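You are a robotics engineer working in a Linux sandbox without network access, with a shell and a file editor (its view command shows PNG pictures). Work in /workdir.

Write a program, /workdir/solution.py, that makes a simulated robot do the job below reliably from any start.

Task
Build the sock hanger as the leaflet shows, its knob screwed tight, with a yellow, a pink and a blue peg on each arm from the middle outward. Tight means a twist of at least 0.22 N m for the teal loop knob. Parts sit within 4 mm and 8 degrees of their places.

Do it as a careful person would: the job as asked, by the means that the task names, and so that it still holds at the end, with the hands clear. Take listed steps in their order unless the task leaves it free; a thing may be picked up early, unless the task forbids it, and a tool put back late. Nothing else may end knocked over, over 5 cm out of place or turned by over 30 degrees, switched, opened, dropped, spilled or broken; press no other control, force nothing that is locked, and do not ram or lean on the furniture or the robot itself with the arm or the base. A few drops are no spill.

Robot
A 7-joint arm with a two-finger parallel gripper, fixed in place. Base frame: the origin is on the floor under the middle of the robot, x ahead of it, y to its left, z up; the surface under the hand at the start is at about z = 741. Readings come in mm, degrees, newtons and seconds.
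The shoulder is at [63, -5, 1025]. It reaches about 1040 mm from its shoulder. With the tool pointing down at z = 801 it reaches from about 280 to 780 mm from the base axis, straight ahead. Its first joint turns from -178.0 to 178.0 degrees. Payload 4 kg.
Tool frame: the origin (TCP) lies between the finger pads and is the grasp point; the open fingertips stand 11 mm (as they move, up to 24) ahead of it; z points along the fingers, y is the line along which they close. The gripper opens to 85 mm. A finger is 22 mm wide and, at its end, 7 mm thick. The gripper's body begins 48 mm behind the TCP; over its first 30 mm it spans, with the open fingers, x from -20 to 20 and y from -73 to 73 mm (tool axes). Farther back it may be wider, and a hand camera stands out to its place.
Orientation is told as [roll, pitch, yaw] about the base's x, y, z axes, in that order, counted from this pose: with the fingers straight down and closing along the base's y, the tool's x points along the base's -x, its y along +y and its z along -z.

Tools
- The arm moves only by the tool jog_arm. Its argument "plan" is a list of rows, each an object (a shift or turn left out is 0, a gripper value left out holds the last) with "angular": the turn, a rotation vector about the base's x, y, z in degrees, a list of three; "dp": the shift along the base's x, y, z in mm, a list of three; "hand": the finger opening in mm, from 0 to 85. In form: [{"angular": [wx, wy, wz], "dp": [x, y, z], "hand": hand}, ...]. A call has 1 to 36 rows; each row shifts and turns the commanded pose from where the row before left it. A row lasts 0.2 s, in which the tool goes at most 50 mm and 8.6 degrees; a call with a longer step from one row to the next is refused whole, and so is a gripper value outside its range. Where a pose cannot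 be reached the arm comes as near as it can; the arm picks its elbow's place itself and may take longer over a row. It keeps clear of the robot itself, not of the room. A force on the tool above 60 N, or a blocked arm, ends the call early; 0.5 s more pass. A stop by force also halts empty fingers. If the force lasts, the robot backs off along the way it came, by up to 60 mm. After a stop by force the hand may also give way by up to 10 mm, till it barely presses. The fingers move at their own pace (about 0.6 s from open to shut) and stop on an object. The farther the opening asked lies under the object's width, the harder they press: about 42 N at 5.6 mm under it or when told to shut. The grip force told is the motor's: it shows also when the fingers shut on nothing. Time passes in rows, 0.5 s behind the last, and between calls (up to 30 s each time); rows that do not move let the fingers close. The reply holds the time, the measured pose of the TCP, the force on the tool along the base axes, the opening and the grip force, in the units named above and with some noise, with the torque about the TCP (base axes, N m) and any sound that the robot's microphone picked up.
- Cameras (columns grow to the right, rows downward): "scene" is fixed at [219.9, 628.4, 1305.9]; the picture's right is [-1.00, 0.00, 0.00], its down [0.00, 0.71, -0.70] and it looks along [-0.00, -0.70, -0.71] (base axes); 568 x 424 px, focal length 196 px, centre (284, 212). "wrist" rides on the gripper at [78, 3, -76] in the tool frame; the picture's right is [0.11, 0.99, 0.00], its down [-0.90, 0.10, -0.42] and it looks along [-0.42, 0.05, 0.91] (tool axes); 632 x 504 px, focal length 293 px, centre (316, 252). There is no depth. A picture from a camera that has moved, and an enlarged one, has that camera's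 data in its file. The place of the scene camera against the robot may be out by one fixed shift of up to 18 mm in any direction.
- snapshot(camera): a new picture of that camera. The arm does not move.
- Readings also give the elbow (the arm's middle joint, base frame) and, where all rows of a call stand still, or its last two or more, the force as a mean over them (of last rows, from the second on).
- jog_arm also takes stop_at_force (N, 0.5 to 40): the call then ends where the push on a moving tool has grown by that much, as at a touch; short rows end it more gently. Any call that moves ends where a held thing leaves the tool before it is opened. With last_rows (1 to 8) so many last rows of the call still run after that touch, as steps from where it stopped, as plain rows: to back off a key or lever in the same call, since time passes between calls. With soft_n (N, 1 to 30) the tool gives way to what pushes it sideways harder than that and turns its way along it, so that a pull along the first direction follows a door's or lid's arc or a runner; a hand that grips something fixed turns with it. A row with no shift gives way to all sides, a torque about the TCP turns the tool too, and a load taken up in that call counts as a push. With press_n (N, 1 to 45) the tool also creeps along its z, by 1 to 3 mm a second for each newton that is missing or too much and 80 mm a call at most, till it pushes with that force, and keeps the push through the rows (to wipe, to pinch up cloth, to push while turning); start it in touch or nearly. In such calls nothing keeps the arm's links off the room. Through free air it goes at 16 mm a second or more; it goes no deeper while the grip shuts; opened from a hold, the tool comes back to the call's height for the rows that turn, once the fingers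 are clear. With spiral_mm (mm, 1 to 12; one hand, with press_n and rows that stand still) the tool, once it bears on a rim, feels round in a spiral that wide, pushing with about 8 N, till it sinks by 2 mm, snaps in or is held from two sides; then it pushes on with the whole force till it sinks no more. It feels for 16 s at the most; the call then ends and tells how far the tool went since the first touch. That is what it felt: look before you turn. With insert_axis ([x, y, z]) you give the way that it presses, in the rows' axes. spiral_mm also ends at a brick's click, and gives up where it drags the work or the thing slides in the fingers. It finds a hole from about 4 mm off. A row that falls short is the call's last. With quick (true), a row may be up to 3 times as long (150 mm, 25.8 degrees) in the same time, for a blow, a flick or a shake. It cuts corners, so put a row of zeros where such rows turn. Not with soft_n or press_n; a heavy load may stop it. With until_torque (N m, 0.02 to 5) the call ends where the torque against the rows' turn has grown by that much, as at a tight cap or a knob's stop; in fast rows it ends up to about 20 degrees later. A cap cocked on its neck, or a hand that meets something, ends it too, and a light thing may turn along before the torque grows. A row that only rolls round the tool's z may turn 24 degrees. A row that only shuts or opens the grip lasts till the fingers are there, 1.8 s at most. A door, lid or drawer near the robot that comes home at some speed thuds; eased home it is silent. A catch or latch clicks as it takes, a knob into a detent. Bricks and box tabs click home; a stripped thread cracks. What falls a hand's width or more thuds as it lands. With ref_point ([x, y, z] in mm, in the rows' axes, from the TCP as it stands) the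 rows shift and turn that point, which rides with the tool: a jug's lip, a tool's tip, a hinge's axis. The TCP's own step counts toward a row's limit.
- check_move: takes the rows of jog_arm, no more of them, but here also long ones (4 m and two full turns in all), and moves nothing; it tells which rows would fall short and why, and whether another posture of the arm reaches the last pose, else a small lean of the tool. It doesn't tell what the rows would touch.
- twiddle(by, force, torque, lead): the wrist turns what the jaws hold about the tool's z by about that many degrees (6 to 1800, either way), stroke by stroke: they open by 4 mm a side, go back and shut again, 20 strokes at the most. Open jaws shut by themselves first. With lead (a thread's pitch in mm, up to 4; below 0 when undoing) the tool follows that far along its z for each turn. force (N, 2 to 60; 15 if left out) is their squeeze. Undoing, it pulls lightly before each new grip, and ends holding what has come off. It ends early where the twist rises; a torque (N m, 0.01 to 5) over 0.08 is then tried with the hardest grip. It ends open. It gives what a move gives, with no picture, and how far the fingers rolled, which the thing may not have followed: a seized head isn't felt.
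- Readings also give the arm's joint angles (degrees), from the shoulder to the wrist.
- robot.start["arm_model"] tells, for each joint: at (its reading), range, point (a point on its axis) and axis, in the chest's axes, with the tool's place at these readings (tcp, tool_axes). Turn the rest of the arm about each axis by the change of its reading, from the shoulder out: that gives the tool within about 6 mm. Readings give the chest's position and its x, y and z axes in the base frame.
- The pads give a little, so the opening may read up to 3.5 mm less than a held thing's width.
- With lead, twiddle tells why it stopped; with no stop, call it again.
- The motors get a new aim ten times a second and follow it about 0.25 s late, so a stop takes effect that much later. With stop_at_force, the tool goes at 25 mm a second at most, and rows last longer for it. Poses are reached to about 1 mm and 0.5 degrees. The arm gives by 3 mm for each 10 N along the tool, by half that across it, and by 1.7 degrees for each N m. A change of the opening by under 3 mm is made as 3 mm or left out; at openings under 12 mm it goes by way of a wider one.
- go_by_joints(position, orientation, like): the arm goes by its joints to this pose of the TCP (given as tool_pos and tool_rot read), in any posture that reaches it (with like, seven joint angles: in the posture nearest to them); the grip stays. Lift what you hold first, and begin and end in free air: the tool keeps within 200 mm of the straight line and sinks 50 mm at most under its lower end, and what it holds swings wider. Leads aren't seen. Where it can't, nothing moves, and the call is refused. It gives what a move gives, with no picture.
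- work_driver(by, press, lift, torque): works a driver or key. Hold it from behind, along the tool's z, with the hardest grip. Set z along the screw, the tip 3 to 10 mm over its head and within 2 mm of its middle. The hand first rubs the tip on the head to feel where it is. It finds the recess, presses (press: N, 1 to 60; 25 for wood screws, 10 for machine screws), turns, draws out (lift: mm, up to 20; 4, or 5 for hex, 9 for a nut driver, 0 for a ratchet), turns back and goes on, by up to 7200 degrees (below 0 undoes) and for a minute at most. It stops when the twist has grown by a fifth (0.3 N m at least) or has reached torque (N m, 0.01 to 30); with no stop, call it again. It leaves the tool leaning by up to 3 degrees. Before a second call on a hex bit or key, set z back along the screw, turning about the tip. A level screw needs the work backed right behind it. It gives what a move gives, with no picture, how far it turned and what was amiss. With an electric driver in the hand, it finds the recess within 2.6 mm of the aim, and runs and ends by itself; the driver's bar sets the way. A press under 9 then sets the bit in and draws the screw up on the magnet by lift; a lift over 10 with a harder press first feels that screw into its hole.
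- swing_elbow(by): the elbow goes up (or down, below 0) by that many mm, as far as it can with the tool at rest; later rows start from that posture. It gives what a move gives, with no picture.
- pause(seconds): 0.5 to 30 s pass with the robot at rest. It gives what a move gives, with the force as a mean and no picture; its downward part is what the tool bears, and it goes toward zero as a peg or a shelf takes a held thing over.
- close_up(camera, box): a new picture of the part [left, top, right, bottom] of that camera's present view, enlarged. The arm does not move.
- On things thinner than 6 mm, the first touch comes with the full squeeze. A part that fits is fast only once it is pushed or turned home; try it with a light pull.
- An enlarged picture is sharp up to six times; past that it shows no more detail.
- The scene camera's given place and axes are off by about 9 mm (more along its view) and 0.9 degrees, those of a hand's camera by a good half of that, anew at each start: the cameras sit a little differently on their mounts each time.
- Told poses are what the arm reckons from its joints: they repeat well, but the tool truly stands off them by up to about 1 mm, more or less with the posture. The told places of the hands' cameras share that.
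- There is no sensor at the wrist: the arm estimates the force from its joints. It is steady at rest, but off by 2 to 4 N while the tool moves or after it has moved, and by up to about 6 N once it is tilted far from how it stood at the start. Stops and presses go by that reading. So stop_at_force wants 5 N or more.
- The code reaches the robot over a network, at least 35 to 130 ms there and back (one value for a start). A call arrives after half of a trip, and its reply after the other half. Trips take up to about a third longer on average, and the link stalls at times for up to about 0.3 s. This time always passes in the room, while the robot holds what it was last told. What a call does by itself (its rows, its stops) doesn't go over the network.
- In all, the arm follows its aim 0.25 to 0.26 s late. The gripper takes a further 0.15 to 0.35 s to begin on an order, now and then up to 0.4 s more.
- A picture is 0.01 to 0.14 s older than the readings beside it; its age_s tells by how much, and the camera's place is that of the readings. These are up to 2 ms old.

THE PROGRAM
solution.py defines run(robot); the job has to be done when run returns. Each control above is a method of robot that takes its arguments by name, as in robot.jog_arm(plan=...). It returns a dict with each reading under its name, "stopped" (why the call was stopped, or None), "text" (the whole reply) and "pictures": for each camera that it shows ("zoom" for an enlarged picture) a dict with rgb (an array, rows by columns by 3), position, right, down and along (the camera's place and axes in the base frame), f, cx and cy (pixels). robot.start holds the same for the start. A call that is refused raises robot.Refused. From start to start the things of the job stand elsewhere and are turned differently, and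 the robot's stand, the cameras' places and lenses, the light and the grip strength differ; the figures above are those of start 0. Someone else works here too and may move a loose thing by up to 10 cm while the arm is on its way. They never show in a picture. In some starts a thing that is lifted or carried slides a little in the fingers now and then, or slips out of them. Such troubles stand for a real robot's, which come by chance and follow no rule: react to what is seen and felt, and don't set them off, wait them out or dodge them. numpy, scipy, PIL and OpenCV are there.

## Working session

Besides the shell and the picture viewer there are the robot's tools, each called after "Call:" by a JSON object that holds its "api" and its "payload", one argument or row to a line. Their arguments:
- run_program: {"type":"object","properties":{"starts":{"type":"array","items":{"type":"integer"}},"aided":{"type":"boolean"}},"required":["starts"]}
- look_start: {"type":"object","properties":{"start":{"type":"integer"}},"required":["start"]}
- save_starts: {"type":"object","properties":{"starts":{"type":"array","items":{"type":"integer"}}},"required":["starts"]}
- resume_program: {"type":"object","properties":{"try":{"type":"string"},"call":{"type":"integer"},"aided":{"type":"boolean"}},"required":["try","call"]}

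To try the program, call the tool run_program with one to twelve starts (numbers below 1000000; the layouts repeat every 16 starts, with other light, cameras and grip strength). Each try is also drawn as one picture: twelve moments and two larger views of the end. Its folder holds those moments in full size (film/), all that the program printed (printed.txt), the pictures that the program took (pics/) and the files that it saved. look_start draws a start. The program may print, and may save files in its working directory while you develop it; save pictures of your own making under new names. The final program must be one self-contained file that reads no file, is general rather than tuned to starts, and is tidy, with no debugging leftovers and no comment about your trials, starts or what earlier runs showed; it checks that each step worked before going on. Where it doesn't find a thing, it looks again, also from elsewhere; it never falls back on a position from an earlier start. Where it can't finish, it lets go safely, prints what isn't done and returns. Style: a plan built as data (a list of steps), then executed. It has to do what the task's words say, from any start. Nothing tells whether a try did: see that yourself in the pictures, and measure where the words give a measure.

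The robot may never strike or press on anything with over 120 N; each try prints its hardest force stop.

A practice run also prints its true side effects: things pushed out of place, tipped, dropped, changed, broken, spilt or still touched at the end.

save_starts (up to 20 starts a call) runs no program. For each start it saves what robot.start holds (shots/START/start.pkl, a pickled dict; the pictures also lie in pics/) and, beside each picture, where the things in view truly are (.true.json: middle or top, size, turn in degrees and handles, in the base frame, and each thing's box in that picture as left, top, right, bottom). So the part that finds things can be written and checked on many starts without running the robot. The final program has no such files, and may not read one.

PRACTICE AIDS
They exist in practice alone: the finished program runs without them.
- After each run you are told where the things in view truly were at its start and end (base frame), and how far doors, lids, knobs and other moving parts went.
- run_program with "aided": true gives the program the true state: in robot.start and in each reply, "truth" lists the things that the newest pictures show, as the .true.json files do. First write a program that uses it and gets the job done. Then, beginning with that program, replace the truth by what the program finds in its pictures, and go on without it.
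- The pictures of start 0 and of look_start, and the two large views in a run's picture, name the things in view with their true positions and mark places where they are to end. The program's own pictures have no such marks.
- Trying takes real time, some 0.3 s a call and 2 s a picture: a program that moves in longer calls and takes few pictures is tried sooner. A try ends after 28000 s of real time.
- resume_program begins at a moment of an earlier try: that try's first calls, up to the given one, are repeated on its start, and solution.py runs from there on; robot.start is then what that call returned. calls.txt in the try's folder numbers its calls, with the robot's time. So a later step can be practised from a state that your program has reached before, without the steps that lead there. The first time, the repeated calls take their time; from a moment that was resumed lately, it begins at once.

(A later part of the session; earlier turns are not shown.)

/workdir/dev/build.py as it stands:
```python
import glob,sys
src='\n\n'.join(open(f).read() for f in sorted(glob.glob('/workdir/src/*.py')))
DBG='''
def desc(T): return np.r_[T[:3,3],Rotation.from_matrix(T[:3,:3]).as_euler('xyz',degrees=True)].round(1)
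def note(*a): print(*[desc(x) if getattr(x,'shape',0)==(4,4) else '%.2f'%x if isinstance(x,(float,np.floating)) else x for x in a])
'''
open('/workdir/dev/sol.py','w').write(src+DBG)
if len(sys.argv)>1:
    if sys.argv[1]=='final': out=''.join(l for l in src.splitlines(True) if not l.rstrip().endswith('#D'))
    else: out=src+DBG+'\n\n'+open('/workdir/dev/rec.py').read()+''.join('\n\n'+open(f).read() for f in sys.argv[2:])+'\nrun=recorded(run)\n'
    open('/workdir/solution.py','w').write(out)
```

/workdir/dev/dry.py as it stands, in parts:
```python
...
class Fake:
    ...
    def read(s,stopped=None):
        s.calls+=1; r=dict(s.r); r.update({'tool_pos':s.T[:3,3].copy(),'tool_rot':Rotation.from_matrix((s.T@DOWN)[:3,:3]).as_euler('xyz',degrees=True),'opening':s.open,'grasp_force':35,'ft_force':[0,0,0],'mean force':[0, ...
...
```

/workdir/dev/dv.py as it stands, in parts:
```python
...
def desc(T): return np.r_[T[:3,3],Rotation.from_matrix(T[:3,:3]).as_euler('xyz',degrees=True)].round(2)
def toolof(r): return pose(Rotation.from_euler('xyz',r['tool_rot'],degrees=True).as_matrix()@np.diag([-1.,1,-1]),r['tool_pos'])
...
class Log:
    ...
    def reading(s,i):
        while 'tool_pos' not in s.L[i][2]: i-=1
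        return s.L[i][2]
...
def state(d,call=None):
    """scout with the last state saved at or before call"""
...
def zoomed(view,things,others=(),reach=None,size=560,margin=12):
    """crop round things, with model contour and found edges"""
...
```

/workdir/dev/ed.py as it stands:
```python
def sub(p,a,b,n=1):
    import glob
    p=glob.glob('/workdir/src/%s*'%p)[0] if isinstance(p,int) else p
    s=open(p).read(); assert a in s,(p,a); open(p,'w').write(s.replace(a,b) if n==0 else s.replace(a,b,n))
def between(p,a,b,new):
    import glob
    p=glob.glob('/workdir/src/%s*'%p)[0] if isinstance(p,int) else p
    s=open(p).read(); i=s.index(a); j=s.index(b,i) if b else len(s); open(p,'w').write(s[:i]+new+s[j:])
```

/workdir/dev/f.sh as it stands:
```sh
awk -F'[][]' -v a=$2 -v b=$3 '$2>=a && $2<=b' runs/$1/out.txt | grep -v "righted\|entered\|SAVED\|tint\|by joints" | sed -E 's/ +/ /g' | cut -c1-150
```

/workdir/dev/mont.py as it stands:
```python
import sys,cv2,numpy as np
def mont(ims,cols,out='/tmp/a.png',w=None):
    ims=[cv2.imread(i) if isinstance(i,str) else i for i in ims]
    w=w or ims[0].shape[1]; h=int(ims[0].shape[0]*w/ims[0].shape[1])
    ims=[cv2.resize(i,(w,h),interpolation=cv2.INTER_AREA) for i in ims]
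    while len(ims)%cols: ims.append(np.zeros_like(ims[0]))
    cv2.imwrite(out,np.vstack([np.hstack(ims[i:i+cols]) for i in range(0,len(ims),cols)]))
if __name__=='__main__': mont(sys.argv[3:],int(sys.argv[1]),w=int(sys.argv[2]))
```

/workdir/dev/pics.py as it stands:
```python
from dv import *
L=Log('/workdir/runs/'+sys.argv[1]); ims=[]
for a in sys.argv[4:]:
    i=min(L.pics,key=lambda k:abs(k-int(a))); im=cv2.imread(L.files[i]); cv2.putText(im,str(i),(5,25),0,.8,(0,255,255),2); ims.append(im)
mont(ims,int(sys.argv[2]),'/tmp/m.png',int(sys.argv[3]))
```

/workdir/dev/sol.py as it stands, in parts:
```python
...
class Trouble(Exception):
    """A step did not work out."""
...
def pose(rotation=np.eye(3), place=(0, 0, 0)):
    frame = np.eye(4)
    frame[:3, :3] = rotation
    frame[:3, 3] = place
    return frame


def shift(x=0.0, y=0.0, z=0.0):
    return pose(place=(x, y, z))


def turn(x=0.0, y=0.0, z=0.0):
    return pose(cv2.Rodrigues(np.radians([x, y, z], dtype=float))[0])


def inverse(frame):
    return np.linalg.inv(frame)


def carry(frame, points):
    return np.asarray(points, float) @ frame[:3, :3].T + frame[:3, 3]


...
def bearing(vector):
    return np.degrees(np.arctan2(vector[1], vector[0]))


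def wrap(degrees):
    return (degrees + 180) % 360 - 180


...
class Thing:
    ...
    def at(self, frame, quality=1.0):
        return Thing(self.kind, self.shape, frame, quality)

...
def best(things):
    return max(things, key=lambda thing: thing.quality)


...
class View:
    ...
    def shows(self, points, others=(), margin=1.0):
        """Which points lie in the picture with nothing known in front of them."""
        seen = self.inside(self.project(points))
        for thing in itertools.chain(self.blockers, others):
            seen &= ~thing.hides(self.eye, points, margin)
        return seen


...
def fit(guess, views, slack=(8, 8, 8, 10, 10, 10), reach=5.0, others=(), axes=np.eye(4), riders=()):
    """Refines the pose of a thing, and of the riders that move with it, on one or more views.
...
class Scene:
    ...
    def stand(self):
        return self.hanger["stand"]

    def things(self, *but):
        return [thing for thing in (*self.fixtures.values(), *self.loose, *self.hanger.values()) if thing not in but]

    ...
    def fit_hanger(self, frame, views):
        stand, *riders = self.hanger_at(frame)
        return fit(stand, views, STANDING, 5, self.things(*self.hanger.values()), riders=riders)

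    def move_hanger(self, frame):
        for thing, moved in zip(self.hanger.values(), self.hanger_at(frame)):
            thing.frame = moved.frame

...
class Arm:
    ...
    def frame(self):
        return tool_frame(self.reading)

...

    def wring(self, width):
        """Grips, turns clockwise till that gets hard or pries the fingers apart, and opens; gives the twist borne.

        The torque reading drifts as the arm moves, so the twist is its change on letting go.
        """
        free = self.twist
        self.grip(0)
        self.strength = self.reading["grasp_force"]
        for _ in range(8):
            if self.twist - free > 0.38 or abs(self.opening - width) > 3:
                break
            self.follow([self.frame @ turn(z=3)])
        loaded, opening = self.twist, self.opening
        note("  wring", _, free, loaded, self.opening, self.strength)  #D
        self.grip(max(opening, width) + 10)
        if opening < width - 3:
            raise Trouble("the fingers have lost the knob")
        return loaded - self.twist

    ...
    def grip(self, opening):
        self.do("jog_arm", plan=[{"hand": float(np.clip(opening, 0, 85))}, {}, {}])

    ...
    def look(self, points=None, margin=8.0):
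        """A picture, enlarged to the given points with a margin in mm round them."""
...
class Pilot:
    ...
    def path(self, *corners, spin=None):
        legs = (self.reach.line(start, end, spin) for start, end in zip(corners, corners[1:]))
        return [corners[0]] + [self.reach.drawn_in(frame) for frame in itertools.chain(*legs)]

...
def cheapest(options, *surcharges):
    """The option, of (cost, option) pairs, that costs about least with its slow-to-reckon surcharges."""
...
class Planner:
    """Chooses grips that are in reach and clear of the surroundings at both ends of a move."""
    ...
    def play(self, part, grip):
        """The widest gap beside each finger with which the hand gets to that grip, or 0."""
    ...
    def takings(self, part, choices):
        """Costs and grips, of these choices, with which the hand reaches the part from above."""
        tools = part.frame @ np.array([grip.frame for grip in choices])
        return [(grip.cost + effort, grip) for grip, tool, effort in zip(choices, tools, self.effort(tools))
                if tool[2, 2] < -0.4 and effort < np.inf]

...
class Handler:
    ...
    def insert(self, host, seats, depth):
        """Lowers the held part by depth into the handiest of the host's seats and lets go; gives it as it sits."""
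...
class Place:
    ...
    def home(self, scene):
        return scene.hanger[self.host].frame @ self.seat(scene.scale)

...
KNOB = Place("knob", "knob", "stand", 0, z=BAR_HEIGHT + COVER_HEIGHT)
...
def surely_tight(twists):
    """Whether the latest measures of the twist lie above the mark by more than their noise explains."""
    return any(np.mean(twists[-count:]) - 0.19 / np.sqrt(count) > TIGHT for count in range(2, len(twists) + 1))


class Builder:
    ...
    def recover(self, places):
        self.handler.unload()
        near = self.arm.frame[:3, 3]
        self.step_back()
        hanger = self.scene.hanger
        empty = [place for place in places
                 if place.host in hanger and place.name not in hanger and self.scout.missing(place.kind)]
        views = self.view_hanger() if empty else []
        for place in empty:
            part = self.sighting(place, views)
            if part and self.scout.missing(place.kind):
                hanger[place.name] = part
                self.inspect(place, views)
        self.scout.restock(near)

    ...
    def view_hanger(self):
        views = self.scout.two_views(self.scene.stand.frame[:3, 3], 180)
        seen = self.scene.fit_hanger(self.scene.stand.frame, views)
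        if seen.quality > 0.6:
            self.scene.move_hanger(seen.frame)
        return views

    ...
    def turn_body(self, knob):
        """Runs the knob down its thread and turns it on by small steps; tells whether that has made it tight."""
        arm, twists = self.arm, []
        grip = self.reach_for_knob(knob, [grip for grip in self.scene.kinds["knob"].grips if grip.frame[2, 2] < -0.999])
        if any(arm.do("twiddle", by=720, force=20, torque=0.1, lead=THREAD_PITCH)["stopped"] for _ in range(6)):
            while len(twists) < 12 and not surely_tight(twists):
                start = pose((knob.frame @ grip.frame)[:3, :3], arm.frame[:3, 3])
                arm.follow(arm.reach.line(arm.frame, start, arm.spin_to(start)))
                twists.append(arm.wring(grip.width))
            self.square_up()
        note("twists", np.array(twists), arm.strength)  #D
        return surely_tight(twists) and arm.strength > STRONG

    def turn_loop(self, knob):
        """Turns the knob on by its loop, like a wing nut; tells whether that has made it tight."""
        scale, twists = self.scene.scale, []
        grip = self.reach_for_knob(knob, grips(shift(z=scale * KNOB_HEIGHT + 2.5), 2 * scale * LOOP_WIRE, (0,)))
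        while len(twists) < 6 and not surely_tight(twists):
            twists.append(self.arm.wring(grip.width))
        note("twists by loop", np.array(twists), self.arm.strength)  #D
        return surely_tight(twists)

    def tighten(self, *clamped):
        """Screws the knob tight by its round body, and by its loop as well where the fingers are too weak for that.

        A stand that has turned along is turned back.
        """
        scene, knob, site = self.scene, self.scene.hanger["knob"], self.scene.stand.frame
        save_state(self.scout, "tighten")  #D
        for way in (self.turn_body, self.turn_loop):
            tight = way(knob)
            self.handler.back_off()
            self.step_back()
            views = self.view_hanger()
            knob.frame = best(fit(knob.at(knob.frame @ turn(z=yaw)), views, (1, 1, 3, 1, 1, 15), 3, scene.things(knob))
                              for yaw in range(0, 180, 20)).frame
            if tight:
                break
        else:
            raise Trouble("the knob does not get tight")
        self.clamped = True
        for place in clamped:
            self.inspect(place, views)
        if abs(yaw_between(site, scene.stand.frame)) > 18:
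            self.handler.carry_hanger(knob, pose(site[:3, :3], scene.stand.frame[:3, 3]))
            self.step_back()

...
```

View /tmp/m.png

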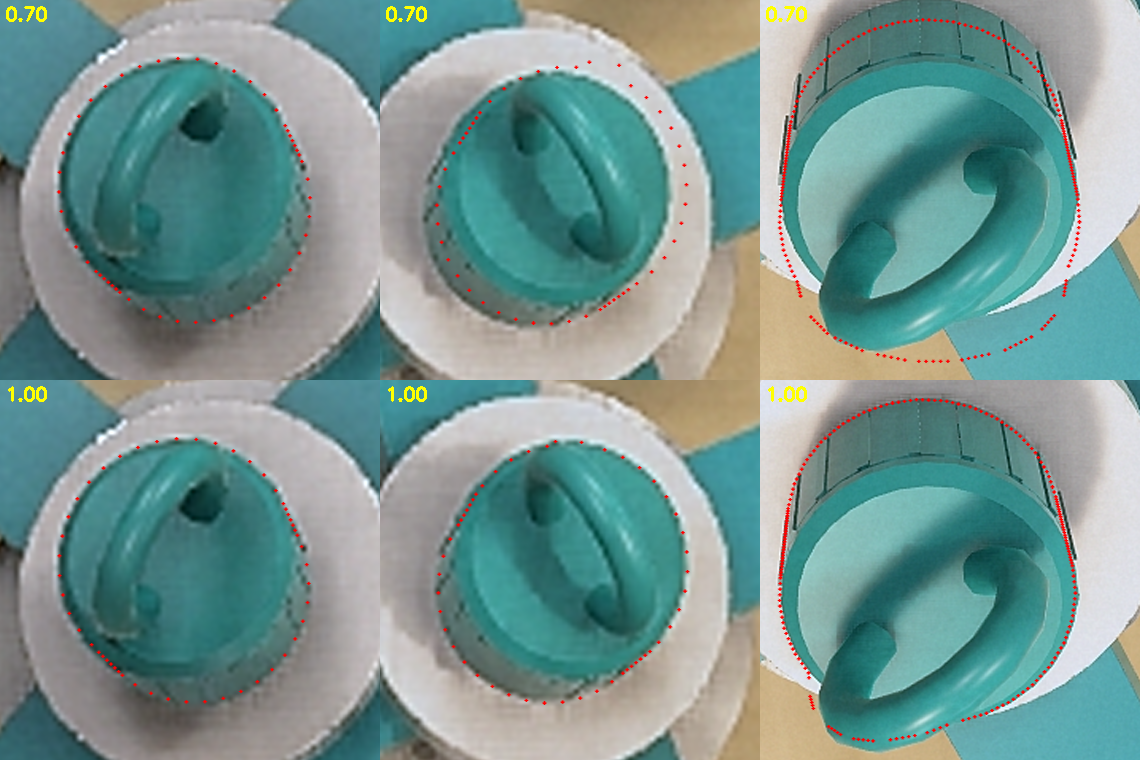

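```bash
cd /workdir && cat > /tmp/t.py <<'EOF'
import sys,re; sys.path.insert(0,'/workdir/dev')
from dv import *
for d in sorted(glob.glob('runs/03[0-3]_start*')):
    if not os.path.exists(d+'/out.txt'): continue
    t=open(d+'/out.txt').read()
    m=re.findall(r'\[(\d+)\] twists \[.*\n(?:.*\n)*?\[(\d+)\]   seen.*\n\[(\d+)\]   wring (\d)',t)
    for a,b,c,n in m:
        a,b,c,n=map(int,(a,b,c,n))
        S=state(os.path.basename(d),a); sc=S.scene; L=S.L
        pics=[i for i in L.pics if a<i<=b]
        if len(pics)<4: continue
        r=L.reading(c-n-(n==7)); 
        if r['opening']>28: continue
        far=[S.v(i) for i in pics[1:3]]
        seen=sc.fit_hanger(sc.stand.frame,far); sc.move_hanger(seen.frame)
        knob=sc.hanger['knob']; knob.frame=KNOB.home(sc)
        hand=bearing(toolof(r)[:3,0]); out=[]
        for views in (far,[S.v(b)],far+[S.v(b)],[S.v(pics[0])],far+[S.v(pics[0])]):
            res=[fit(knob.at(knob.frame @ turn(z=yaw)), views, (1, 1, 3, 1, 1, 15), 3, sc.things(knob)) for yaw in range(0,180,20)]
            errs=[wrap(2*(bearing(x.frame[:3,0])-hand))/2 for x in res]
            k=int(np.argmax([x.quality for x in res]))
            wrong=max([x.quality for x,e in zip(res,errs) if abs(e)>25],default=0)
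            out.append('%6.1f %.2f/%.2f'%(errs[k],res[k].quality,wrong))
        print(d[5:],r['opening'],' | '.join(out))
EOF
python3 /tmp/t.py
```

```text
030_start76 5.2    0.7 0.98/0.94 |   -0.1 0.95/0.83 |    0.9 0.98/0.89 |    1.9 1.00/0.96 |    0.7 0.96/0.86
030_start80 5.7    3.1 0.93/0.89 |    2.3 0.88/0.75 |    2.3 0.94/0.84 |    3.3 0.97/0.89 |    3.2 0.93/0.85
030_start81 5.6   10.7 0.99/0.97 |    1.4 0.95/0.77 |   -1.1 1.00/0.91 |    0.6 0.93/0.83 |    0.4 0.98/0.92
030_start86 5.7    8.6 0.98/0.91 |   -0.1 0.93/0.83 |    0.7 1.00/0.90 |    3.8 0.94/0.91 |    3.4 1.00/0.91
031_start88 5.8    1.9 0.96/0.91 |   -0.7 0.94/0.76 |   -0.7 0.98/0.83 |   -1.9 0.92/0.84 |   -1.2 0.94/0.87
031_start92 5.2   -3.7 0.96/0.92 |    0.8 0.95/0.84 |   -2.9 0.96/0.93 |   -0.1 0.95/0.89 |   -2.6 0.99/0.91
031_start94 5.2    0.5 0.99/0.86 |   -0.5 0.97/0.79 |   -0.5 1.00/0.85 |    1.1 0.99/0.77 |   -0.8 0.95/0.85
031_start96 7.6   -1.6 0.93/0.73 |    7.0 0.90/0.81 |    6.4 0.96/0.79 |   -0.5 0.99/0.85 |   -2.3 0.94/0.77
032_start101 5.5   -1.1 0.99/0.95 |  -16.4 0.84/0.80 |    0.3 0.95/0.89 |   39.5 0.96/0.96 |   -0.9 0.98/0.90
032_start102 5.3    3.0 0.91/0.87 |   -0.7 0.95/0.79 |   -0.6 0.96/0.84 |    1.0 0.98/0.92 |    1.3 0.96/0.88
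032_start104 5.7   -0.2 1.00/0.76 |   -0.3 0.97/0.81 |    0.1 0.99/0.82 |    1.8 0.96/0.86 |    0.2 0.96/0.77
032_start108 5.3   -8.0 0.88/0.83 |    1.4 0.97/0.88 |    0.9 0.97/0.85 |    3.6 1.00/0.88 |   -2.0 0.96/0.86
032_start99 5.6   -0.1 0.98/0.88 |   -0.5 0.90/0.81 |   -2.5 0.89/0.84 |   -2.2 0.93/0.87 |   -0.4 0.98/0.87
033_start109 5.6   -1.5 0.98/0.88 |    0.7 0.95/0.86 |   -2.0 0.99/0.86 |   10.8 0.90/0.85 |    0.3 0.99/0.90
033_start110 5.2   -0.6 0.89/0.80 |   -0.3 0.91/0.79 |    0.4 0.91/0.78 |    0.6 1.00/0.92 |    0.0 0.94/0.84
033_start113 5.6   -0.3 0.95/0.90 |    9.2 0.94/0.85 |   -0.2 0.98/0.85 |    0.7 0.98/0.87 |    0.5 0.97/0.88
033_start114 5.1   68.8 0.93/0.93 |   -1.4 0.94/0.76 |   -1.0 0.97/0.91 |    2.7 0.91/0.87 |    2.6 0.90/0.89
033_start116 5.5    1.4 1.00/0.90 |   -0.9 0.94/0.84 |    1.0 1.00/0.89 |   -0.0 0.93/0.88 |    0.5 0.97/0.90
033_start119 23.2  -65.0 1.00/1.00 |  -54.6 0.94/0.94 |  -55.7 0.97/0.97 |   73.8 0.90/0.90 |  -58.7 0.98/0.98
033_start119 5.6   -8.7 1.00/1.00 |   -0.2 0.93/0.84 |   -0.4 0.94/0.89 |   -0.7 0.84/0.83 |   -2.1 0.98/0.97
033_start120 5.5    0.6 1.00/0.95 |    1.2 0.83/0.79 |    0.8 0.96/0.89 |   -0.1 0.92/0.87 |   -0.4 0.98/0.90
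```

```bash
cd /workdir && cat > /tmp/e.py <<'EOF'
import sys; sys.path.insert(0,'dev')
from ed import *
sub(40,'def wring(self, width):','def wring(self, width, steps):')
sub(40,'''        self.strength = self.reading["grasp_force"]
        for _ in range(8):''','''        self.strength, askew = self.reading["grasp_force"], self.opening > width + 3
        for _ in range(steps):''')
sub(40,'''        if opening < width - 3:
            raise Trouble("the fingers have lost the knob")''','''        if askew or opening < width - 3:
            raise Trouble("the fingers have no hold on the knob")''')
sub(80,'twists.append(arm.wring(grip.width))','twists.append(arm.wring(grip.width, 8))')
sub(80,'''        """Turns the knob on by its loop, like a wing nut; tells whether that has made it tight."""''',
'''        """Turns the knob on by its loop, like a wing nut; tells whether that has made it tight.

        The turn stays under 45 degrees, so that the arms of a stand that turns along can still be told apart.
        """''')
sub(80,'''        while len(twists) < 6 and not surely_tight(twists):
            twists.append(self.arm.wring(grip.width))''','''        while len(twists) < 4 and not surely_tight(twists):
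            twists.append(self.arm.wring(grip.width, 3))''')
sub(80,'for way in (self.turn_body, self.turn_loop):','for way in [self.turn_body] + 3 * [self.turn_loop]:')
sub(80,'''            views = self.view_hanger()
            knob.frame = best(fit(knob.at(knob.frame @ turn(z=yaw)), views, (1, 1, 3, 1, 1, 15), 3, scene.things(knob))
                              for yaw in range(0, 180, 20)).frame
''','''            close, views = self.arm.look(knob.points, 20), self.view_hanger()
            turned = (knob.at(knob.frame @ turn(z=yaw)) for yaw in range(0, 180, 20))
            knob.frame = best(fit(guess, [*views, close], (1, 1, 3, 1, 1, 15), 3, scene.things(knob))
                              for guess in turned).frame
''')
EOF
python3 /tmp/e.py; sh dev/f.sh 033_start113 255 345 | cut -c1-190; cat runs/033_start113/printed.txt | grep -v "^\[" | head -20; grep -h "Trying\|Stopped" runs/033_start113/out.txt
```

```text
[255] stir 3.50 [ 1.13 -0.79 -1.64] [0.16 1.02 4.81]
[257] stir 6 [ 1.23 -0.19 -2.44] [-0.91 0.95 8.51]
[258] stir 6 [ 1.13 -0.19 -2.34] [0.69 1.98 7.25]
[261] held [-0.7 -0.5 2.2 -7.2 0.4 -0.1] 0.94 12.10 
[264] hanger [-0.3 0.3 0. 0. -0. -3.2] 0.91
[266] hanger [-0.2 0. 0. 0. -0. -0. ] 0.92
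[268] held [ 0.4 -0.8 -0.1 0.3 -0.1 0.4] 0.97 12.10 
[268] host [-0.1 -0.1 -0. 0. 0. 1.3] 0.93
[270] held [-0.1 -0.1 -0. 0.1 -0. 0. ] 0.94 12.10 
[270] host [ 0.2 -0. -0. 0. 0. 0.8] 0.89
[273] stir 3.50 [0.29 0.52 0.68] [-2.08 1.69 8.76]
[274] stir 3.50 [ 0.89 -0.48 -0.22] [-0.76 0.12 8.53]
[277] held [ 0.4 -0.7 0.1 0. 0.1 0.4] 0.93 12.10 
[280] hanger [-0. 0.1 0. 0. -0. -2.1] 0.91
[283] held [-0.1 -0.2 -0.2 0.3 -0.1 0.1] 0.97 12.10 
[283] host [-0.1 0. -0. 0. 0. 1.3] 0.92
[285] held [-0.1 -0. -0. 0.1 -0. 0. ] 0.99 12.10 
[285] host [ 0.2 -0.1 -0. 0. 0. 1.1] 0.89
[288] stir 3.50 [0.47 0.47 1.19] [-1.49 3.05 8.23]
[289] stir 3.50 [ 1.27 -0.93 0.49] [0.74 0.74 6.59]
[292] held [-1.9 -3.1 -0.6 0.3 -0.6 3. ] 0.94 12.10 
[295] hanger [ 0.2 0.4 0. 0. -0. -1.9] 0.92
[297] held [-0.9 0.5 -0.2 0.1 -0.1 -0.2] 0.92 12.10 
[297] host [-0.2 -0.4 -0. 0. 0. 1.4] 0.90
[299] held [ 0.8 -0.5 0.1 0. 0. 0.3] 0.96 12.10 
[299] host [-0.2 -0.1 -0. 0. 0. 0.3] 0.90
[302] stir 3.50 [0.03 0.42 0.6 ] [-1.03 1.21 8.13]
[303] stir 3.50 [ 1.33 -1.18 0.1 ] [-0.18 -1.3 7.27]
[305] stir 6 [ 2.23 -0.78 -4. ] [ 2.16 -0.78 3.57]
[307] creep stop (np.float64(16.531664085329204), np.float64(0.45351063683970994)) [0.99 1.79 0.88] [ 1. -0.4 -0.4] [1.0, -0.4, -0.4]
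[308] creep stop (np.float64(14.435480294465828), np.float64(0.35587822641896893)) [0.99 1.79 0.88] [-0.8 0. -1.5] [-0.8, 0.0, -1.5]
[309] held [-0.9 -1.5 -0.3 -0. -0.3 1.6] 0.94 12.10 
[309] down 1 [ 0.3 -2.6 15.3 -0.3 -0.2 1.6] [-1.79 -1.79 -2.38]
[311] held [-1. -1.8 -0.7 0.5 -0.6 1.8] 0.96 12.10 
[311] Trying again to set the four arms into the hub, as the arm does not go in.
[311] set down [ 619.9 484.3 790.7 24.8 0.1 -163.2]
[316] held [ 0.4 0.4 0.3 -0. 0.1 -0.2] 0.98 12.10 
[322] hanger [-0. 0. 0. -0. 0. 0.] 0.00
[330] hanger sought [ 4.2 0.6 -0. 0. -0. 1.3] 0.92
[343] track tray [-0.2 -0. -0.1 -0. -0. 0. ] 0.68
[343] take arm [ 618.2 476.1 784.4 -0.1 -0. -165.3] grip [ 16.6 0. 26.8 180. -12. 180. ] 26.00 0.07 10
[111] Trying again to set the four arms into the hub, as the fingers did not get the arm.
[142] Trying again to set the four arms into the hub, as the arm does not lie as expected.
[311] Trying again to set the four arms into the hub, as the arm does not go in.
```

```bash
cd /workdir && sh dev/f.sh 033_start113 90 256 | cut -c1-190; python3 dev/pics.py 033_start113 3 400 251 261 270 285 299 309
```

```text
[95] held [-0.1 -0. 0.1 -0.2 0. 0. ] 1.00 25.90 
[95] down 1 [-0.1 0.2 0.9 -0.4 0.3 0.2] [-0.08 -0.31 -0.26]
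[98] sighting arm 3 [ 0.7 0.1 0. -0.1 2.3 -0.1] 1.00
[98] take arm [455.3 462.7 784.5 0.3 0. -3.2] grip [ 14. 0. 25. 180. 0. 180.] 26.00 0.00 10
[102] hanger [ 0.2 -0.4 -0. 0. -0. -0.3] 1.00
[104] seen [ 0.6 -0.5 -0.5 -0.3 0.1 -0. ] 0.98
[109] shut 0.00 [-0. 0.1 0.3 0.2 -0.2 -0.1] [-0.21 0.82 1.93]
[111] Trying again to set the four arms into the hub, as the fingers did not get the arm.
[114] hanger [ 0.1 -0. -0. 0. 0. -0.2] 1.00
[122] sighting arm 1 [ 0.1 -0.9 0.8 0. 0.5 0.7] 0.00
[122] sighting arm 4 [ 0. -0.8 -0.3 0.1 -0.1 0.7] 0.00
[137] stock arm [ 461.5 653.3 758. -179.8 0.2 -7.3] 1.00
[137] take arm [464.4 599.7 784.9 -0.2 -0.1 -13.7] grip [ 8.9 0. 27.4 180. 24. 180. ] 26.00 0.28 10
[142] seen [-5.1 0.7 -0.4 -0.7 -0.1 0.4] 0.02
[142] Trying again to set the four arms into the hub, as the arm does not lie as expected.
[145] hanger [-0.4 0.4 0. -0. 0. -0.5] 0.72
[152] sighting arm 1 [-0. -1.4 -0.5 0.2 -0.3 1. ] 0.00
[152] sighting arm 4 [-0.1 -0.2 0. -0. 0. 0.1] 0.00
[173] stock arm [524.4 450.1 768.3 -90.3 -0.1 71.2] 0.98
[173] take arm [524.4 450.1 770.4 -90.3 -0.1 71.2] grip [ 60. -18. 5.9 -90. 0. 0. ] 11.81 5.00 10
[177] hanger [ 1.4 0.4 -0. 0. -0. -0.2] 0.78
[179] seen [-0.7 2.3 -0.7 -1.4 -0.2 -1.5] 1.00
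[184] shut 12.10 [-0.2 0.4 -0.1 0.2 -0.3 -0.2] [-0.57 -0.26 0.91]
[191] hanger [ 0.3 -0.3 -0. -0. -0. -0.2] 1.00
[193] held [-0.8 -0.9 -0. 0.4 -0. 1. ] 0.94 12.10 
[193] host [ 0. 0. 0. -0. 0. -0.] 0.00
[195] held [0.1 0.1 0. 0.1 0. 0.1] 0.97 12.10 
[195] host [ 0.4 0.6 0. -0. 0. -1. ] 1.00
[201] held [ 0. 0.1 -0.2 -0.1 -0.1 0.1] 0.93 12.10 
[201] down 1 [-0.2 0.2 1.1 0.2 0.3 0.2] [-0.71 0.43 0.8 ]
[204] sighting arm 4 [0.6 0.3 1.2 0.6 2.1 0.8] 0.94
[204] take arm [ 461.9 653.2 758.5 -179.8 0.2 -7.3] grip [ -0. 7.4 -36. 0. -35. 90. ] 13.98 1.60 10
[209] seen [ 0.3 0.1 0.1 -0.3 0.1 0. ] 0.99
[214] shut 14.00 [-0.2 -0.1 0.1 -0.1 0.4 -0. ] [-1. 0.55 1.5 ]
[215] set down [604.9 182.2 759.7 90. 0. 26.8]
[222] held [-0.4 -0.1 0.3 0. -0.1 -0.2] 0.99 14.00 
[233] take arm [603.8 185.6 759.3 89.9 0. 24.8] grip [ 47.7 19.8 5.9 90. 0. -12. ] 11.81 4.82 10
[237] hanger [-0.7 -0.3 -0. 0. -0. 1.2] 0.93
[239] seen [ 0.5 0.4 0.4 -1.8 -0.1 -0.3] 0.99
[244] shut 12.10 [-0.3 0.5 -0.6 0.1 -0.3 -0. ] [-1.16 0.29 1.19]
[248] hanger [-1.5 -0.4 -0. 0. 0. 1.1] 0.89
[250] held [ 0.8 0.3 0.3 0.9 0.2 -0.3] 0.93 12.10 
[250] host [ 0. -0.2 -0. 0. 0. 2. ] 0.90
[252] held [-1. -0.4 0.1 -0.1 0.2 0.5] 0.96 12.10 
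[252] host [ 0.1 0.1 -0. 0. 0. 1.4] 0.81
[255] stir 3.50 [ 1.13 -0.79 -1.64] [0.16 1.02 4.81]
```

View /tmp/m.png

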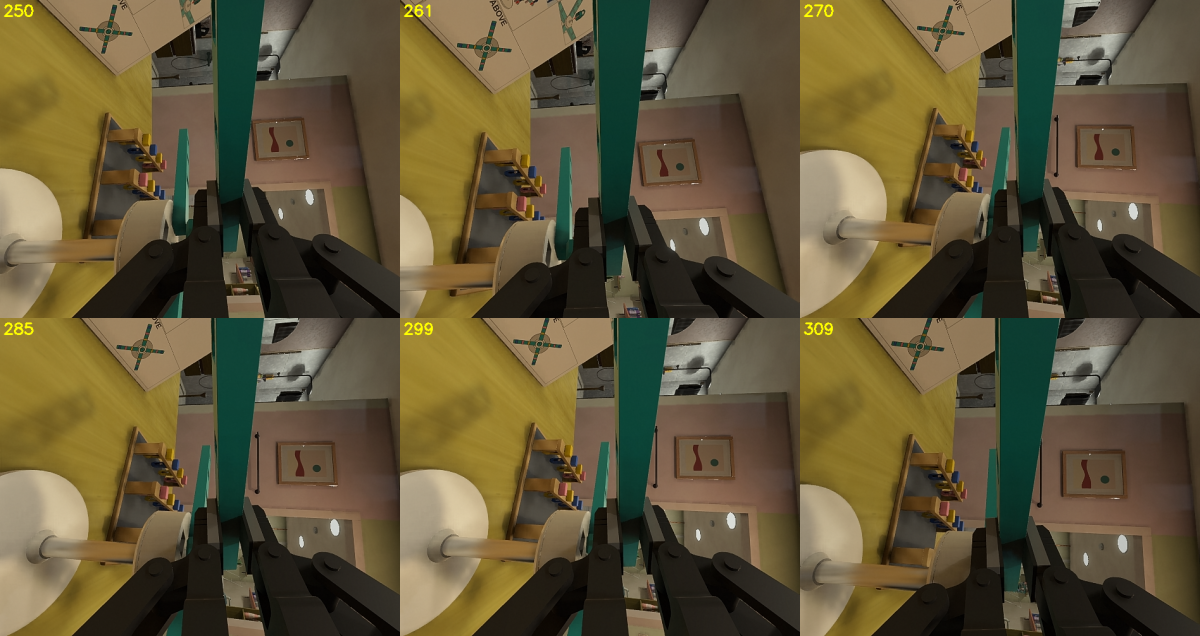

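```bash
cd /workdir && grep -n "RAIL\|MAT_\|PEG_\|HEAD_\|SHANK\|JAW\|WAIST" src/10_shapes.py | head -40; sed -n '/^def rack_shape/,/^def /p;/^def peg_shape/,/^def /p;/^def finger_shape/,/^FOREARM/p' src/10_shapes.py; sh dev/f.sh 033_start112 625 720 | cut -c1-170 | head -50
```

```text
144:HEAD_THICKNESS, HEAD_WIDTH, HEAD_HEIGHT, HEAD_ROUNDING = 11.55, 24.1, 13.5, 2.0
145:SHANK_THICKNESS, SHANK_WIDTH, SHANK_LENGTH, NECK_LENGTH = 9.4, 14.3, 50.0, 11.3
146:WAIST_WIDTH, WAIST_DEPTH, JAW_WIDTH, JAW_DEPTH, TIP_WIDTH = 10.65, 28.2, 11.7, 41.4, 6.4
147:MAT_LENGTH, MAT_WIDTH, MAT_BORDER, MAT_HEIGHT = 246.0, 198.0, 4.0, 10.0
150:RAIL_PITCH, RAIL_WIDTH, RAIL_HEIGHT, PEG_PITCH = 81.8, 27.0, 57.6, 48.4
199:        inset, rise = HEAD_ROUNDING * (1 - np.cos(a)), HEAD_ROUNDING * (1 - np.sin(a))
200:        head += [rectangle(HEAD_THICKNESS - 2 * inset, HEAD_WIDTH - 2 * inset, z, 0, HEAD_ROUNDING - inset)
201:                 for z in (rise, HEAD_HEIGHT - rise)]
202:    root, neck, waist, jaw, tip = (rectangle(SHANK_THICKNESS, width, -depth) for width, depth in (
203:        (SHANK_WIDTH, -1), (SHANK_WIDTH, NECK_LENGTH), (WAIST_WIDTH, WAIST_DEPTH), (JAW_WIDTH, JAW_DEPTH),
204:        (TIP_WIDTH, SHANK_LENGTH)))
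214:    return Shape("dark", [block(MAT_LENGTH, MAT_WIDTH, 0, -0.1, 0)],
215:                 [Rim(scale * rectangle(width, MAT_WIDTH, height, x)) for x in bars],
216:                 [block(width - 0.4, MAT_WIDTH - 0.4, x, 0, height - 0.2) for x in bars]
217:                 + [block(MAT_LENGTH + 2 * MAT_BORDER, MAT_WIDTH + 2 * MAT_BORDER, 0, -MAT_HEIGHT, -0.3)])
233:    return mat_shape(scale, (-RAIL_PITCH, 0, RAIL_PITCH), RAIL_WIDTH, RAIL_HEIGHT)
def peg_shape(scale, colour):
    head = []
    for a in np.radians((0, 30, 60, 85)):
        inset, rise = HEAD_ROUNDING * (1 - np.cos(a)), HEAD_ROUNDING * (1 - np.sin(a))
        head += [rectangle(HEAD_THICKNESS - 2 * inset, HEAD_WIDTH - 2 * inset, z, 0, HEAD_ROUNDING - inset)
                 for z in (rise, HEAD_HEIGHT - rise)]
    root, neck, waist, jaw, tip = (rectangle(SHANK_THICKNESS, width, -depth) for width, depth in (
        (SHANK_WIDTH, -1), (SHANK_WIDTH, NECK_LENGTH), (WAIST_WIDTH, WAIST_DEPTH), (JAW_WIDTH, JAW_DEPTH),
        (TIP_WIDTH, SHANK_LENGTH)))
    return Shape(colour, [hull_of(scale, *head), hull_of(scale, root, neck, waist - UP / 2),
                          hull_of(scale, waist + UP / 2, jaw, tip)], distinct=True)


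def mat_shape(scale, bars, width, height):
def rack_shape(scale):
    return mat_shape(scale, (-RAIL_PITCH, 0, RAIL_PITCH), RAIL_WIDTH, RAIL_HEIGHT)


def leaflet_shape():
def finger_shape(opening):
    half, tip = opening / 2, fingertip(opening)
    solids = []
    for side in (-1, 1):
        link = [(x, side * y, z) for x in (-19, 19)
                for y, z in ((half + 2, tip - 46), (half + 28, tip - 46), (half / 4 + 64, -72), (5, -70))]
        solids += [box((-11, 11), (side * half, side * (half + 7)), (tip - 38, tip)),
                   box((-8, 8), (side * (half + 6), side * (half + 14)), (tip - 50, tip - 7)),
                   Solid(np.array(link))]
    return Shape("black", solids)


@functools.cache
def hand_shape(opening):
    """The fingers and, with room to spare, the gripper's body, the wrist and the cameras."""
    body = [box((-23, 23), (-48, 48), (-80, -46)), hull_of(1, circle(52, -72, 12), circle(58, -365, 12)),
            box((-68, -30), (-24, 24), (-120, -64)), box((56, 110), (-26, 26), (-118, -60)),
            box((40, 88), (-54, 54), (-176, -119))]
    return Shape("black", finger_shape(opening).solids, extras=body)


def hand_at(frame, opening):
    return Thing("hand", hand_shape(round(min(opening, 85))), frame)


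FOREARM = Shape("any", [hull_of(1, circle(50, 0, 8), circle(70, -320, 8))])
[629] stock blue peg [471.7 0.3 756.2 31. 88.8 79.3] 0.88
[629] take blue peg [ 470.9 -163.6 808. -0. -0. -106.9] grip [ 0. 0. 26.5 180. 0. 90. ] 11.53 0.00 10
[633] hanger [-0.1 -0.5 -0. 0. 0. -0. ] 0.96
[635] seen [-0.2 -0.1 -0. 0. -0. 0.8] 0.94
[640] shut 11.60 [ 0.1 0.7 -0.2 0.2 0.2 0.1] [-1.03 -0.47 -0.7 ]
[645] hanger [-0.2 -0.2 -0. -0. 0. -0. ] 0.85
[647] held [-0.2 0.2 -2.3 -0.3 0.3 -0. ] 0.92 11.60 
[647] host [-0.1 -0.4 -0.3 0. 0. 0.1] 0.85
[649] held [-0. -0. -0.1 0. 0.1 -0. ] 0.96 11.60 
[649] host [ 0.1 0.1 -0.3 0. 0. -0. ] 0.87
[657] pressed 2 4.81 9.19
[658] down 1 [-0.6 0.5 0.7 -0.1 0.2 -0.2] [1.18 2.76 3.27]
[661] its arm [-0.1 0.3 -0. -0. 0. 0.1] 0.99
[661] sighting blue peg on arm 3 [-0.5 0.4 1. 0. -0.3 -0.5] 0.88
[669] track rack [-0.2 -0. 0.1 -0. 0.1 0. ] 0.48
[669] Trying again to hang a blue peg in each outer slot, as the blue peg is out of the hand's reach.
[672] hanger [ 0.3 -0.4 0. -0. 0. 0.1] 0.89
[693] track rack [ 0.1 -0.1 0.1 0. 0. 0. ] 0.47
[693] Trying again to hang a blue peg in each outer slot, as the blue peg is out of the hand's reach.
[696] hanger [-0.6 -0. -0. -0. 0. 0. ] 0.95
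[703] track rack [ 0. -0.1 0.1 -0. -0. 0. ] 0.57
[711] track rack [0.3 0.2 0.3 0. 0.1 0. ] 0.47
[711] Trying again to hang a blue peg in each outer slot, as the blue peg is out of the hand's reach.
[714] hanger [ 0.2 0.3 -0. -0. -0. -0.2] 0.93
```

```bash
cd /workdir && cat > /tmp/t.py <<'EOF'
import sys,re; sys.path.insert(0,'/workdir/dev')
from dv import *
S=state('033_start112',693); sc=S.scene; L=S.L
peg=[p for p in sc.loose if p.kind=='blue peg'][0]; rack=sc.fixtures['rack']
print(desc(inverse(rack.frame)@peg.frame), carry(inverse(rack.frame),peg.middle), desc(rack.frame), sc.scale)
pics=[i for i in L.pics if 661<i<704]; print(pics)
ims=[]
for i in pics:
    v=S.v(i)
    if v.shows(peg.points).mean()>.9: ims.append(zoomed(v,[peg],size=400,margin=90))
ims=(ims+ims)[:6]
cv2.imwrite('/tmp/m.png',np.vstack([np.hstack(ims[:3]),np.hstack(ims[3:6])]))
EOF
python3 /tmp/t.py
```

```text
[ 46.95 -84.57   5.67  29.79  88.78 -84.99] [ 54.59 -68.03   5.33] [492.   -94.27 750.51   0.01  -0.02 163.06] 0.9986217364301326
[665, 669, 672, 678, 685, 689, 693, 696, 699, 703]
```

View /tmp/m.png

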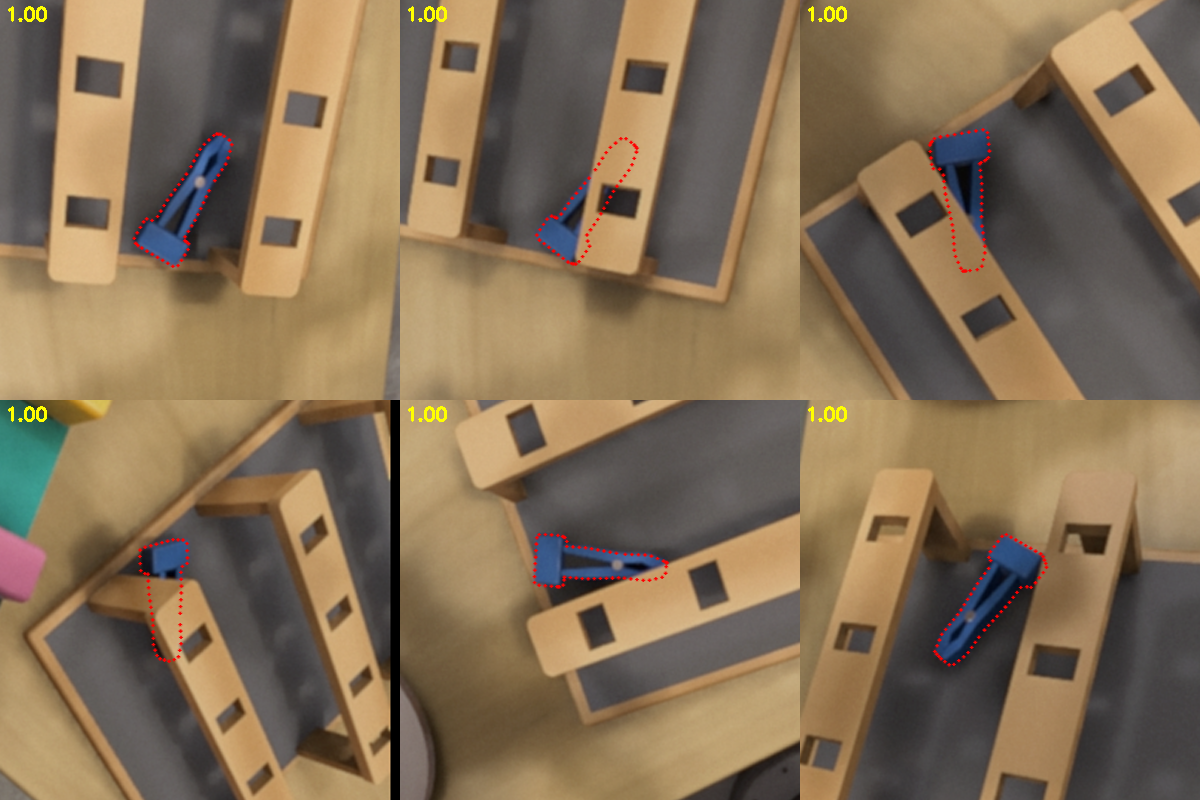

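```bash
cd /workdir && sed -n 205,240p src/10_shapes.py; cat > dev/gapmap.py <<'EOF'
import sys,re,time; sys.path.insert(0,'/workdir/dev')
from dv import *
S=state('033_start112',693); sc=S.scene; L=S.L
peg=[p for p in sc.loose if p.kind=='blue peg'][0]; rack=sc.fixtures['rack']
P=Planner(S.arm.reach,sc); kind=sc.kinds[peg.kind]
print(len(kind.grips),len(kind.holds))
offs=(-36,-28,-21,-14,-7,0,7,14,21,28,36); print('    ',' '.join('%4d'%o for o in offs)); n=m=0
for yaw in range(0,91,10):
    row=[]
    for off in offs:
        peg.frame=rack.frame@shift(40.9+off,-30,5.5)@turn(z=-90-yaw)@turn(y=90)@shift(*-peg.shape.middle)
        g=cheapest(P.takings(peg,kind.grips+kind.holds),lambda g:0 if P.play(peg,g) else np.inf)
        row.append('%4.0f'%g.cost if g else '   .'); n+=1; m+=bool(g)
    print('%3d '%yaw,' '.join(row),flush=True)
print(m,n)
EOF
time python3 dev/gapmap.py
```

```text
    return Shape(colour, [hull_of(scale, *head), hull_of(scale, root, neck, waist - UP / 2),
                          hull_of(scale, waist + UP / 2, jaw, tip)], distinct=True)


def mat_shape(scale, bars, width, height):
    """A dark mat on its board, with wooden bars across it."""
    def block(length, breadth, x, low, high):
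        return hull_of(scale, rectangle(length, breadth, low, x), rectangle(length, breadth, high, x))

    return Shape("dark", [block(MAT_LENGTH, MAT_WIDTH, 0, -0.1, 0)],
                 [Rim(scale * rectangle(width, MAT_WIDTH, height, x)) for x in bars],
                 [block(width - 0.4, MAT_WIDTH - 0.4, x, 0, height - 0.2) for x in bars]
                 + [block(MAT_LENGTH + 2 * MAT_BORDER, MAT_WIDTH + 2 * MAT_BORDER, 0, -MAT_HEIGHT, -0.3)])


def tray_shape(scale):
    return mat_shape(scale, (WALL_NEAR, WALL_FAR), WALL_WIDTH, WALL_HEIGHT)


def post_shape(scale):
    """The cover's holder, in the tray's frame."""
    def post(radius, height):
        return hull_of(scale, *(circle(radius, z, 8) + (POST_X, POST_Y, 0) for z in (0, height)))

    return Shape("any", [post(POST_RADIUS, POST_HEIGHT), post(PIN_RADIUS, PIN_HEIGHT)])


def rack_shape(scale):
    return mat_shape(scale, (-RAIL_PITCH, 0, RAIL_PITCH), RAIL_WIDTH, RAIL_HEIGHT)


def leaflet_shape():
    """A board that leans back toward +x."""
    board = box((0, 2), (-LEAFLET_WIDTH / 2, LEAFLET_WIDTH / 2), (0, LEAFLET_HEIGHT))
    return Shape("white", [Solid(carry(turn(y=LEAFLET_LEAN), board.points))])

144 262
      -36  -28  -21  -14   -7    0    7   14   21   28   36
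  0     .    .    .    .    6    6    6    .    .    .    .
 10     .    .    .    .    .   13    .    .    .    .    .
 20     .    .    .    .    .    .    .    .    .    .    .
 30     .    .    .    .    .    .    .    .    .    .    .
 40     .    .    .    .   24    .    .    .    .    .    .
 50     .    .    .    .   24    .    .    .    .    .    .
 60     .    .    .   22   22    .    .    .    .    .    .
 70     .    .    .    .    8    .    .    .    .    .    .
 80     .    .    .    .    8    .    .    .    .    .    .
 90     .    .    .    5    5    5    .    .    4    4    4
16 110
real	0m19.827s
user	0m19.934s
sys	0m0.053s
```

```bash
cd /workdir && cat > /tmp/t.py <<'EOF'
import sys,re; sys.path.insert(0,'/workdir/dev')
from dv import *
for d in sorted(glob.glob('runs/0*_start*')):
    if not os.path.exists(d+'/out.txt'): continue
    t=open(d+'/out.txt').read()
    r=re.findall(r'\] rack \[(.*?)\]',t)
    sl=re.findall(r'\[(\d+)\] Trying again.*as the (.*?) slipped',t)
    if not r: continue
    def fr(s):
        v=np.array(s.split(),float); return pose(Rotation.from_euler('xyz',v[3:],degrees=True).as_matrix(),v[:3])
    R=fr(r[-1]); out=[]
    for c,k,s in re.findall(r'\[(\d+)\] stock (\w+ peg) \[(.*?)\]',t):
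        F=inverse(R)@fr(s); m=carry(F,(0,0,-18.25))
        out.append('%s %s mid %s skew %.0f elev %.0f%s'%(c,k,m.round(),abs(wrap(2*(bearing(F[:3,2])-90))/2),np.degrees(np.arcsin(F[2,2])),' RACK' if abs(m[0])<127 and abs(m[1])<103 else ''))
    if out or sl: print(d[5:],'built' if 'is built' in t else 'FAILED',sl,*out,sep=' | ')
EOF
python3 /tmp/t.py | cut -c1-330; ls dev
```

```text
019_start10 | FAILED | [('95', 'arm')]
019_start13 | FAILED | [] | 428 yellow peg mid [112. 369.   1.] skew 50 elev 3
019_start15 | FAILED | [] | 801 blue peg mid [  20. -467.   -4.] skew 68 elev 2
019_start2 | FAILED | [('193', 'arm')]
020_start12 | FAILED | [] | 546 yellow peg mid [-70. 391.  -3.] skew 84 elev 1 | 662 yellow peg mid [157. 208.  -7.] skew 65 elev -6 | 673 yellow peg mid [157. 206.  -6.] skew 67 elev 0 | 714 yellow peg mid [-70. 392.  -2.] skew 85 elev 0 | 725 yellow peg mid [-70. 392.  -5.] skew 85 elev -2 | 768 yellow peg mid [-70. 392.  -3.]
020_start13 | FAILED | [('143', 'arm')]
020_start4 | FAILED | [] | 722 blue peg mid [-97. 511.  11.] skew 89 elev 7
020_start5 | FAILED | [('154', 'arm')]
021_start29 | FAILED | [('364', 'yellow peg')] | 377 yellow peg mid [  19. -136.   -5.] skew 90 elev 1
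024_start32 | built | [('52', 'arm'), ('480', 'pink peg')]
026_start51 | built | [('101', 'arm')]
028_start52 | built | [('808', 'blue peg')]
028_start58 | FAILED | [('199', 'arm'), ('530', 'pink peg'), ('744', 'pink peg'), ('836', 'blue peg')] | 543 pink peg mid [-41. 231.  -4.] skew 45 elev 2 | 672 pink peg mid [-18. 658.   3.] skew 12 elev 1 | 760 pink peg mid [  6. 614.   4.] skew 21 elev 0 | 871 blue peg mid [-104.  310.    1.] skew 29 elev 2 | 962 blue peg mid [
029_start66 | built | [('689', 'blue peg')] | 702 blue peg mid [-158. -130.   -2.] skew 54 elev 0
029_start71 | built | [('146', 'arm'), ('182', 'arm')]
029_start73 | built | [('60', 'arm'), ('610', 'pink peg')]
029_start78 | built | [('93', 'arm')]
030_start75 | built | [('201', 'arm')]
030_start76 | built | [('542', 'pink peg')]
030_start80 | built | [('210', 'knob'), ('583', 'pink peg'), ('686', 'pink peg')] | 702 pink peg mid [  8. 324.  -7.] skew 46 elev 1 | 768 pink peg mid [-168.  532.    3.] skew 13 elev 0
031_start89 | built | [('177', 'arm'), ('651', 'blue peg')]
031_start92 | built | [('735', 'blue peg')]
031_start95 | built | [('98', 'arm'), ('325', 'arm')]
032_start100 | built | [('169', 'arm')]
032_start104 | built | [('337', 'yellow peg')] | 361 yellow peg mid [ -34. -156.   -4.] skew 65 elev 1
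032_start99 | built | [('100', 'arm')]
033_start112 | FAILED | [('605', 'blue peg')] | 629 blue peg mid [ 55. -68.   5.] skew 25 elev 1 RACK
033_start114 | built | [('116', 'arm')]
033_start116 | built | [('139', 'arm')]
base.py
build.py
cal.pkl
cal0.py
calls.py
dry.py
dry2.py
dry3.py
dv.py
ed.py
ends.py
f.sh
fixt.pkl
gapmap.py
leaf.pkl
mont.py
moves.py
parts.pkl
pics.py
rec.py
show.sh
slides.py
sol.py
sum.sh
t1.py
t10.py
t11.py
t12.py
t13.py
t14.py
t2.py
t20.py
t21.py
t22.py
t23.py
t24.py
t25.py
t26.py
t27.py
t28.py
t29.py
t3.py
t30.py
t31.py
t32.py
t33.py
t34.py
t35.py
t36.py
t37.py
t4.py
t40.py
t41.py
t42.py
t43.py
t44.py
t45.py
t46.py
t47.py
t48.py
t49.py
t5.py
t50.py
t51.py
t52.py
t53.py
t54.py
t55.py
t56.py
t57.py
t58.py
t59.py
t6.py
t60.py
t61.py
t62.py
t63.py
t64.py
t65.py
t66.py
t67.py
t68.py
t69.py
t7.py
t70.py
t71.py
t72.py
t73.py
t74.py
t75.py
t76.py
t77.py
t78.py
t79.py
t8.py
t80.py
t81.py
t82.py
t83.py
t9.py
unused.py
wrapl.py
x_carry.py
x_knob.py
x_lift.py
x_loop.py
x_peg.py
x_phys.py
x_res.py
x_scout.py
x_survey.py
x_swivel.py
```

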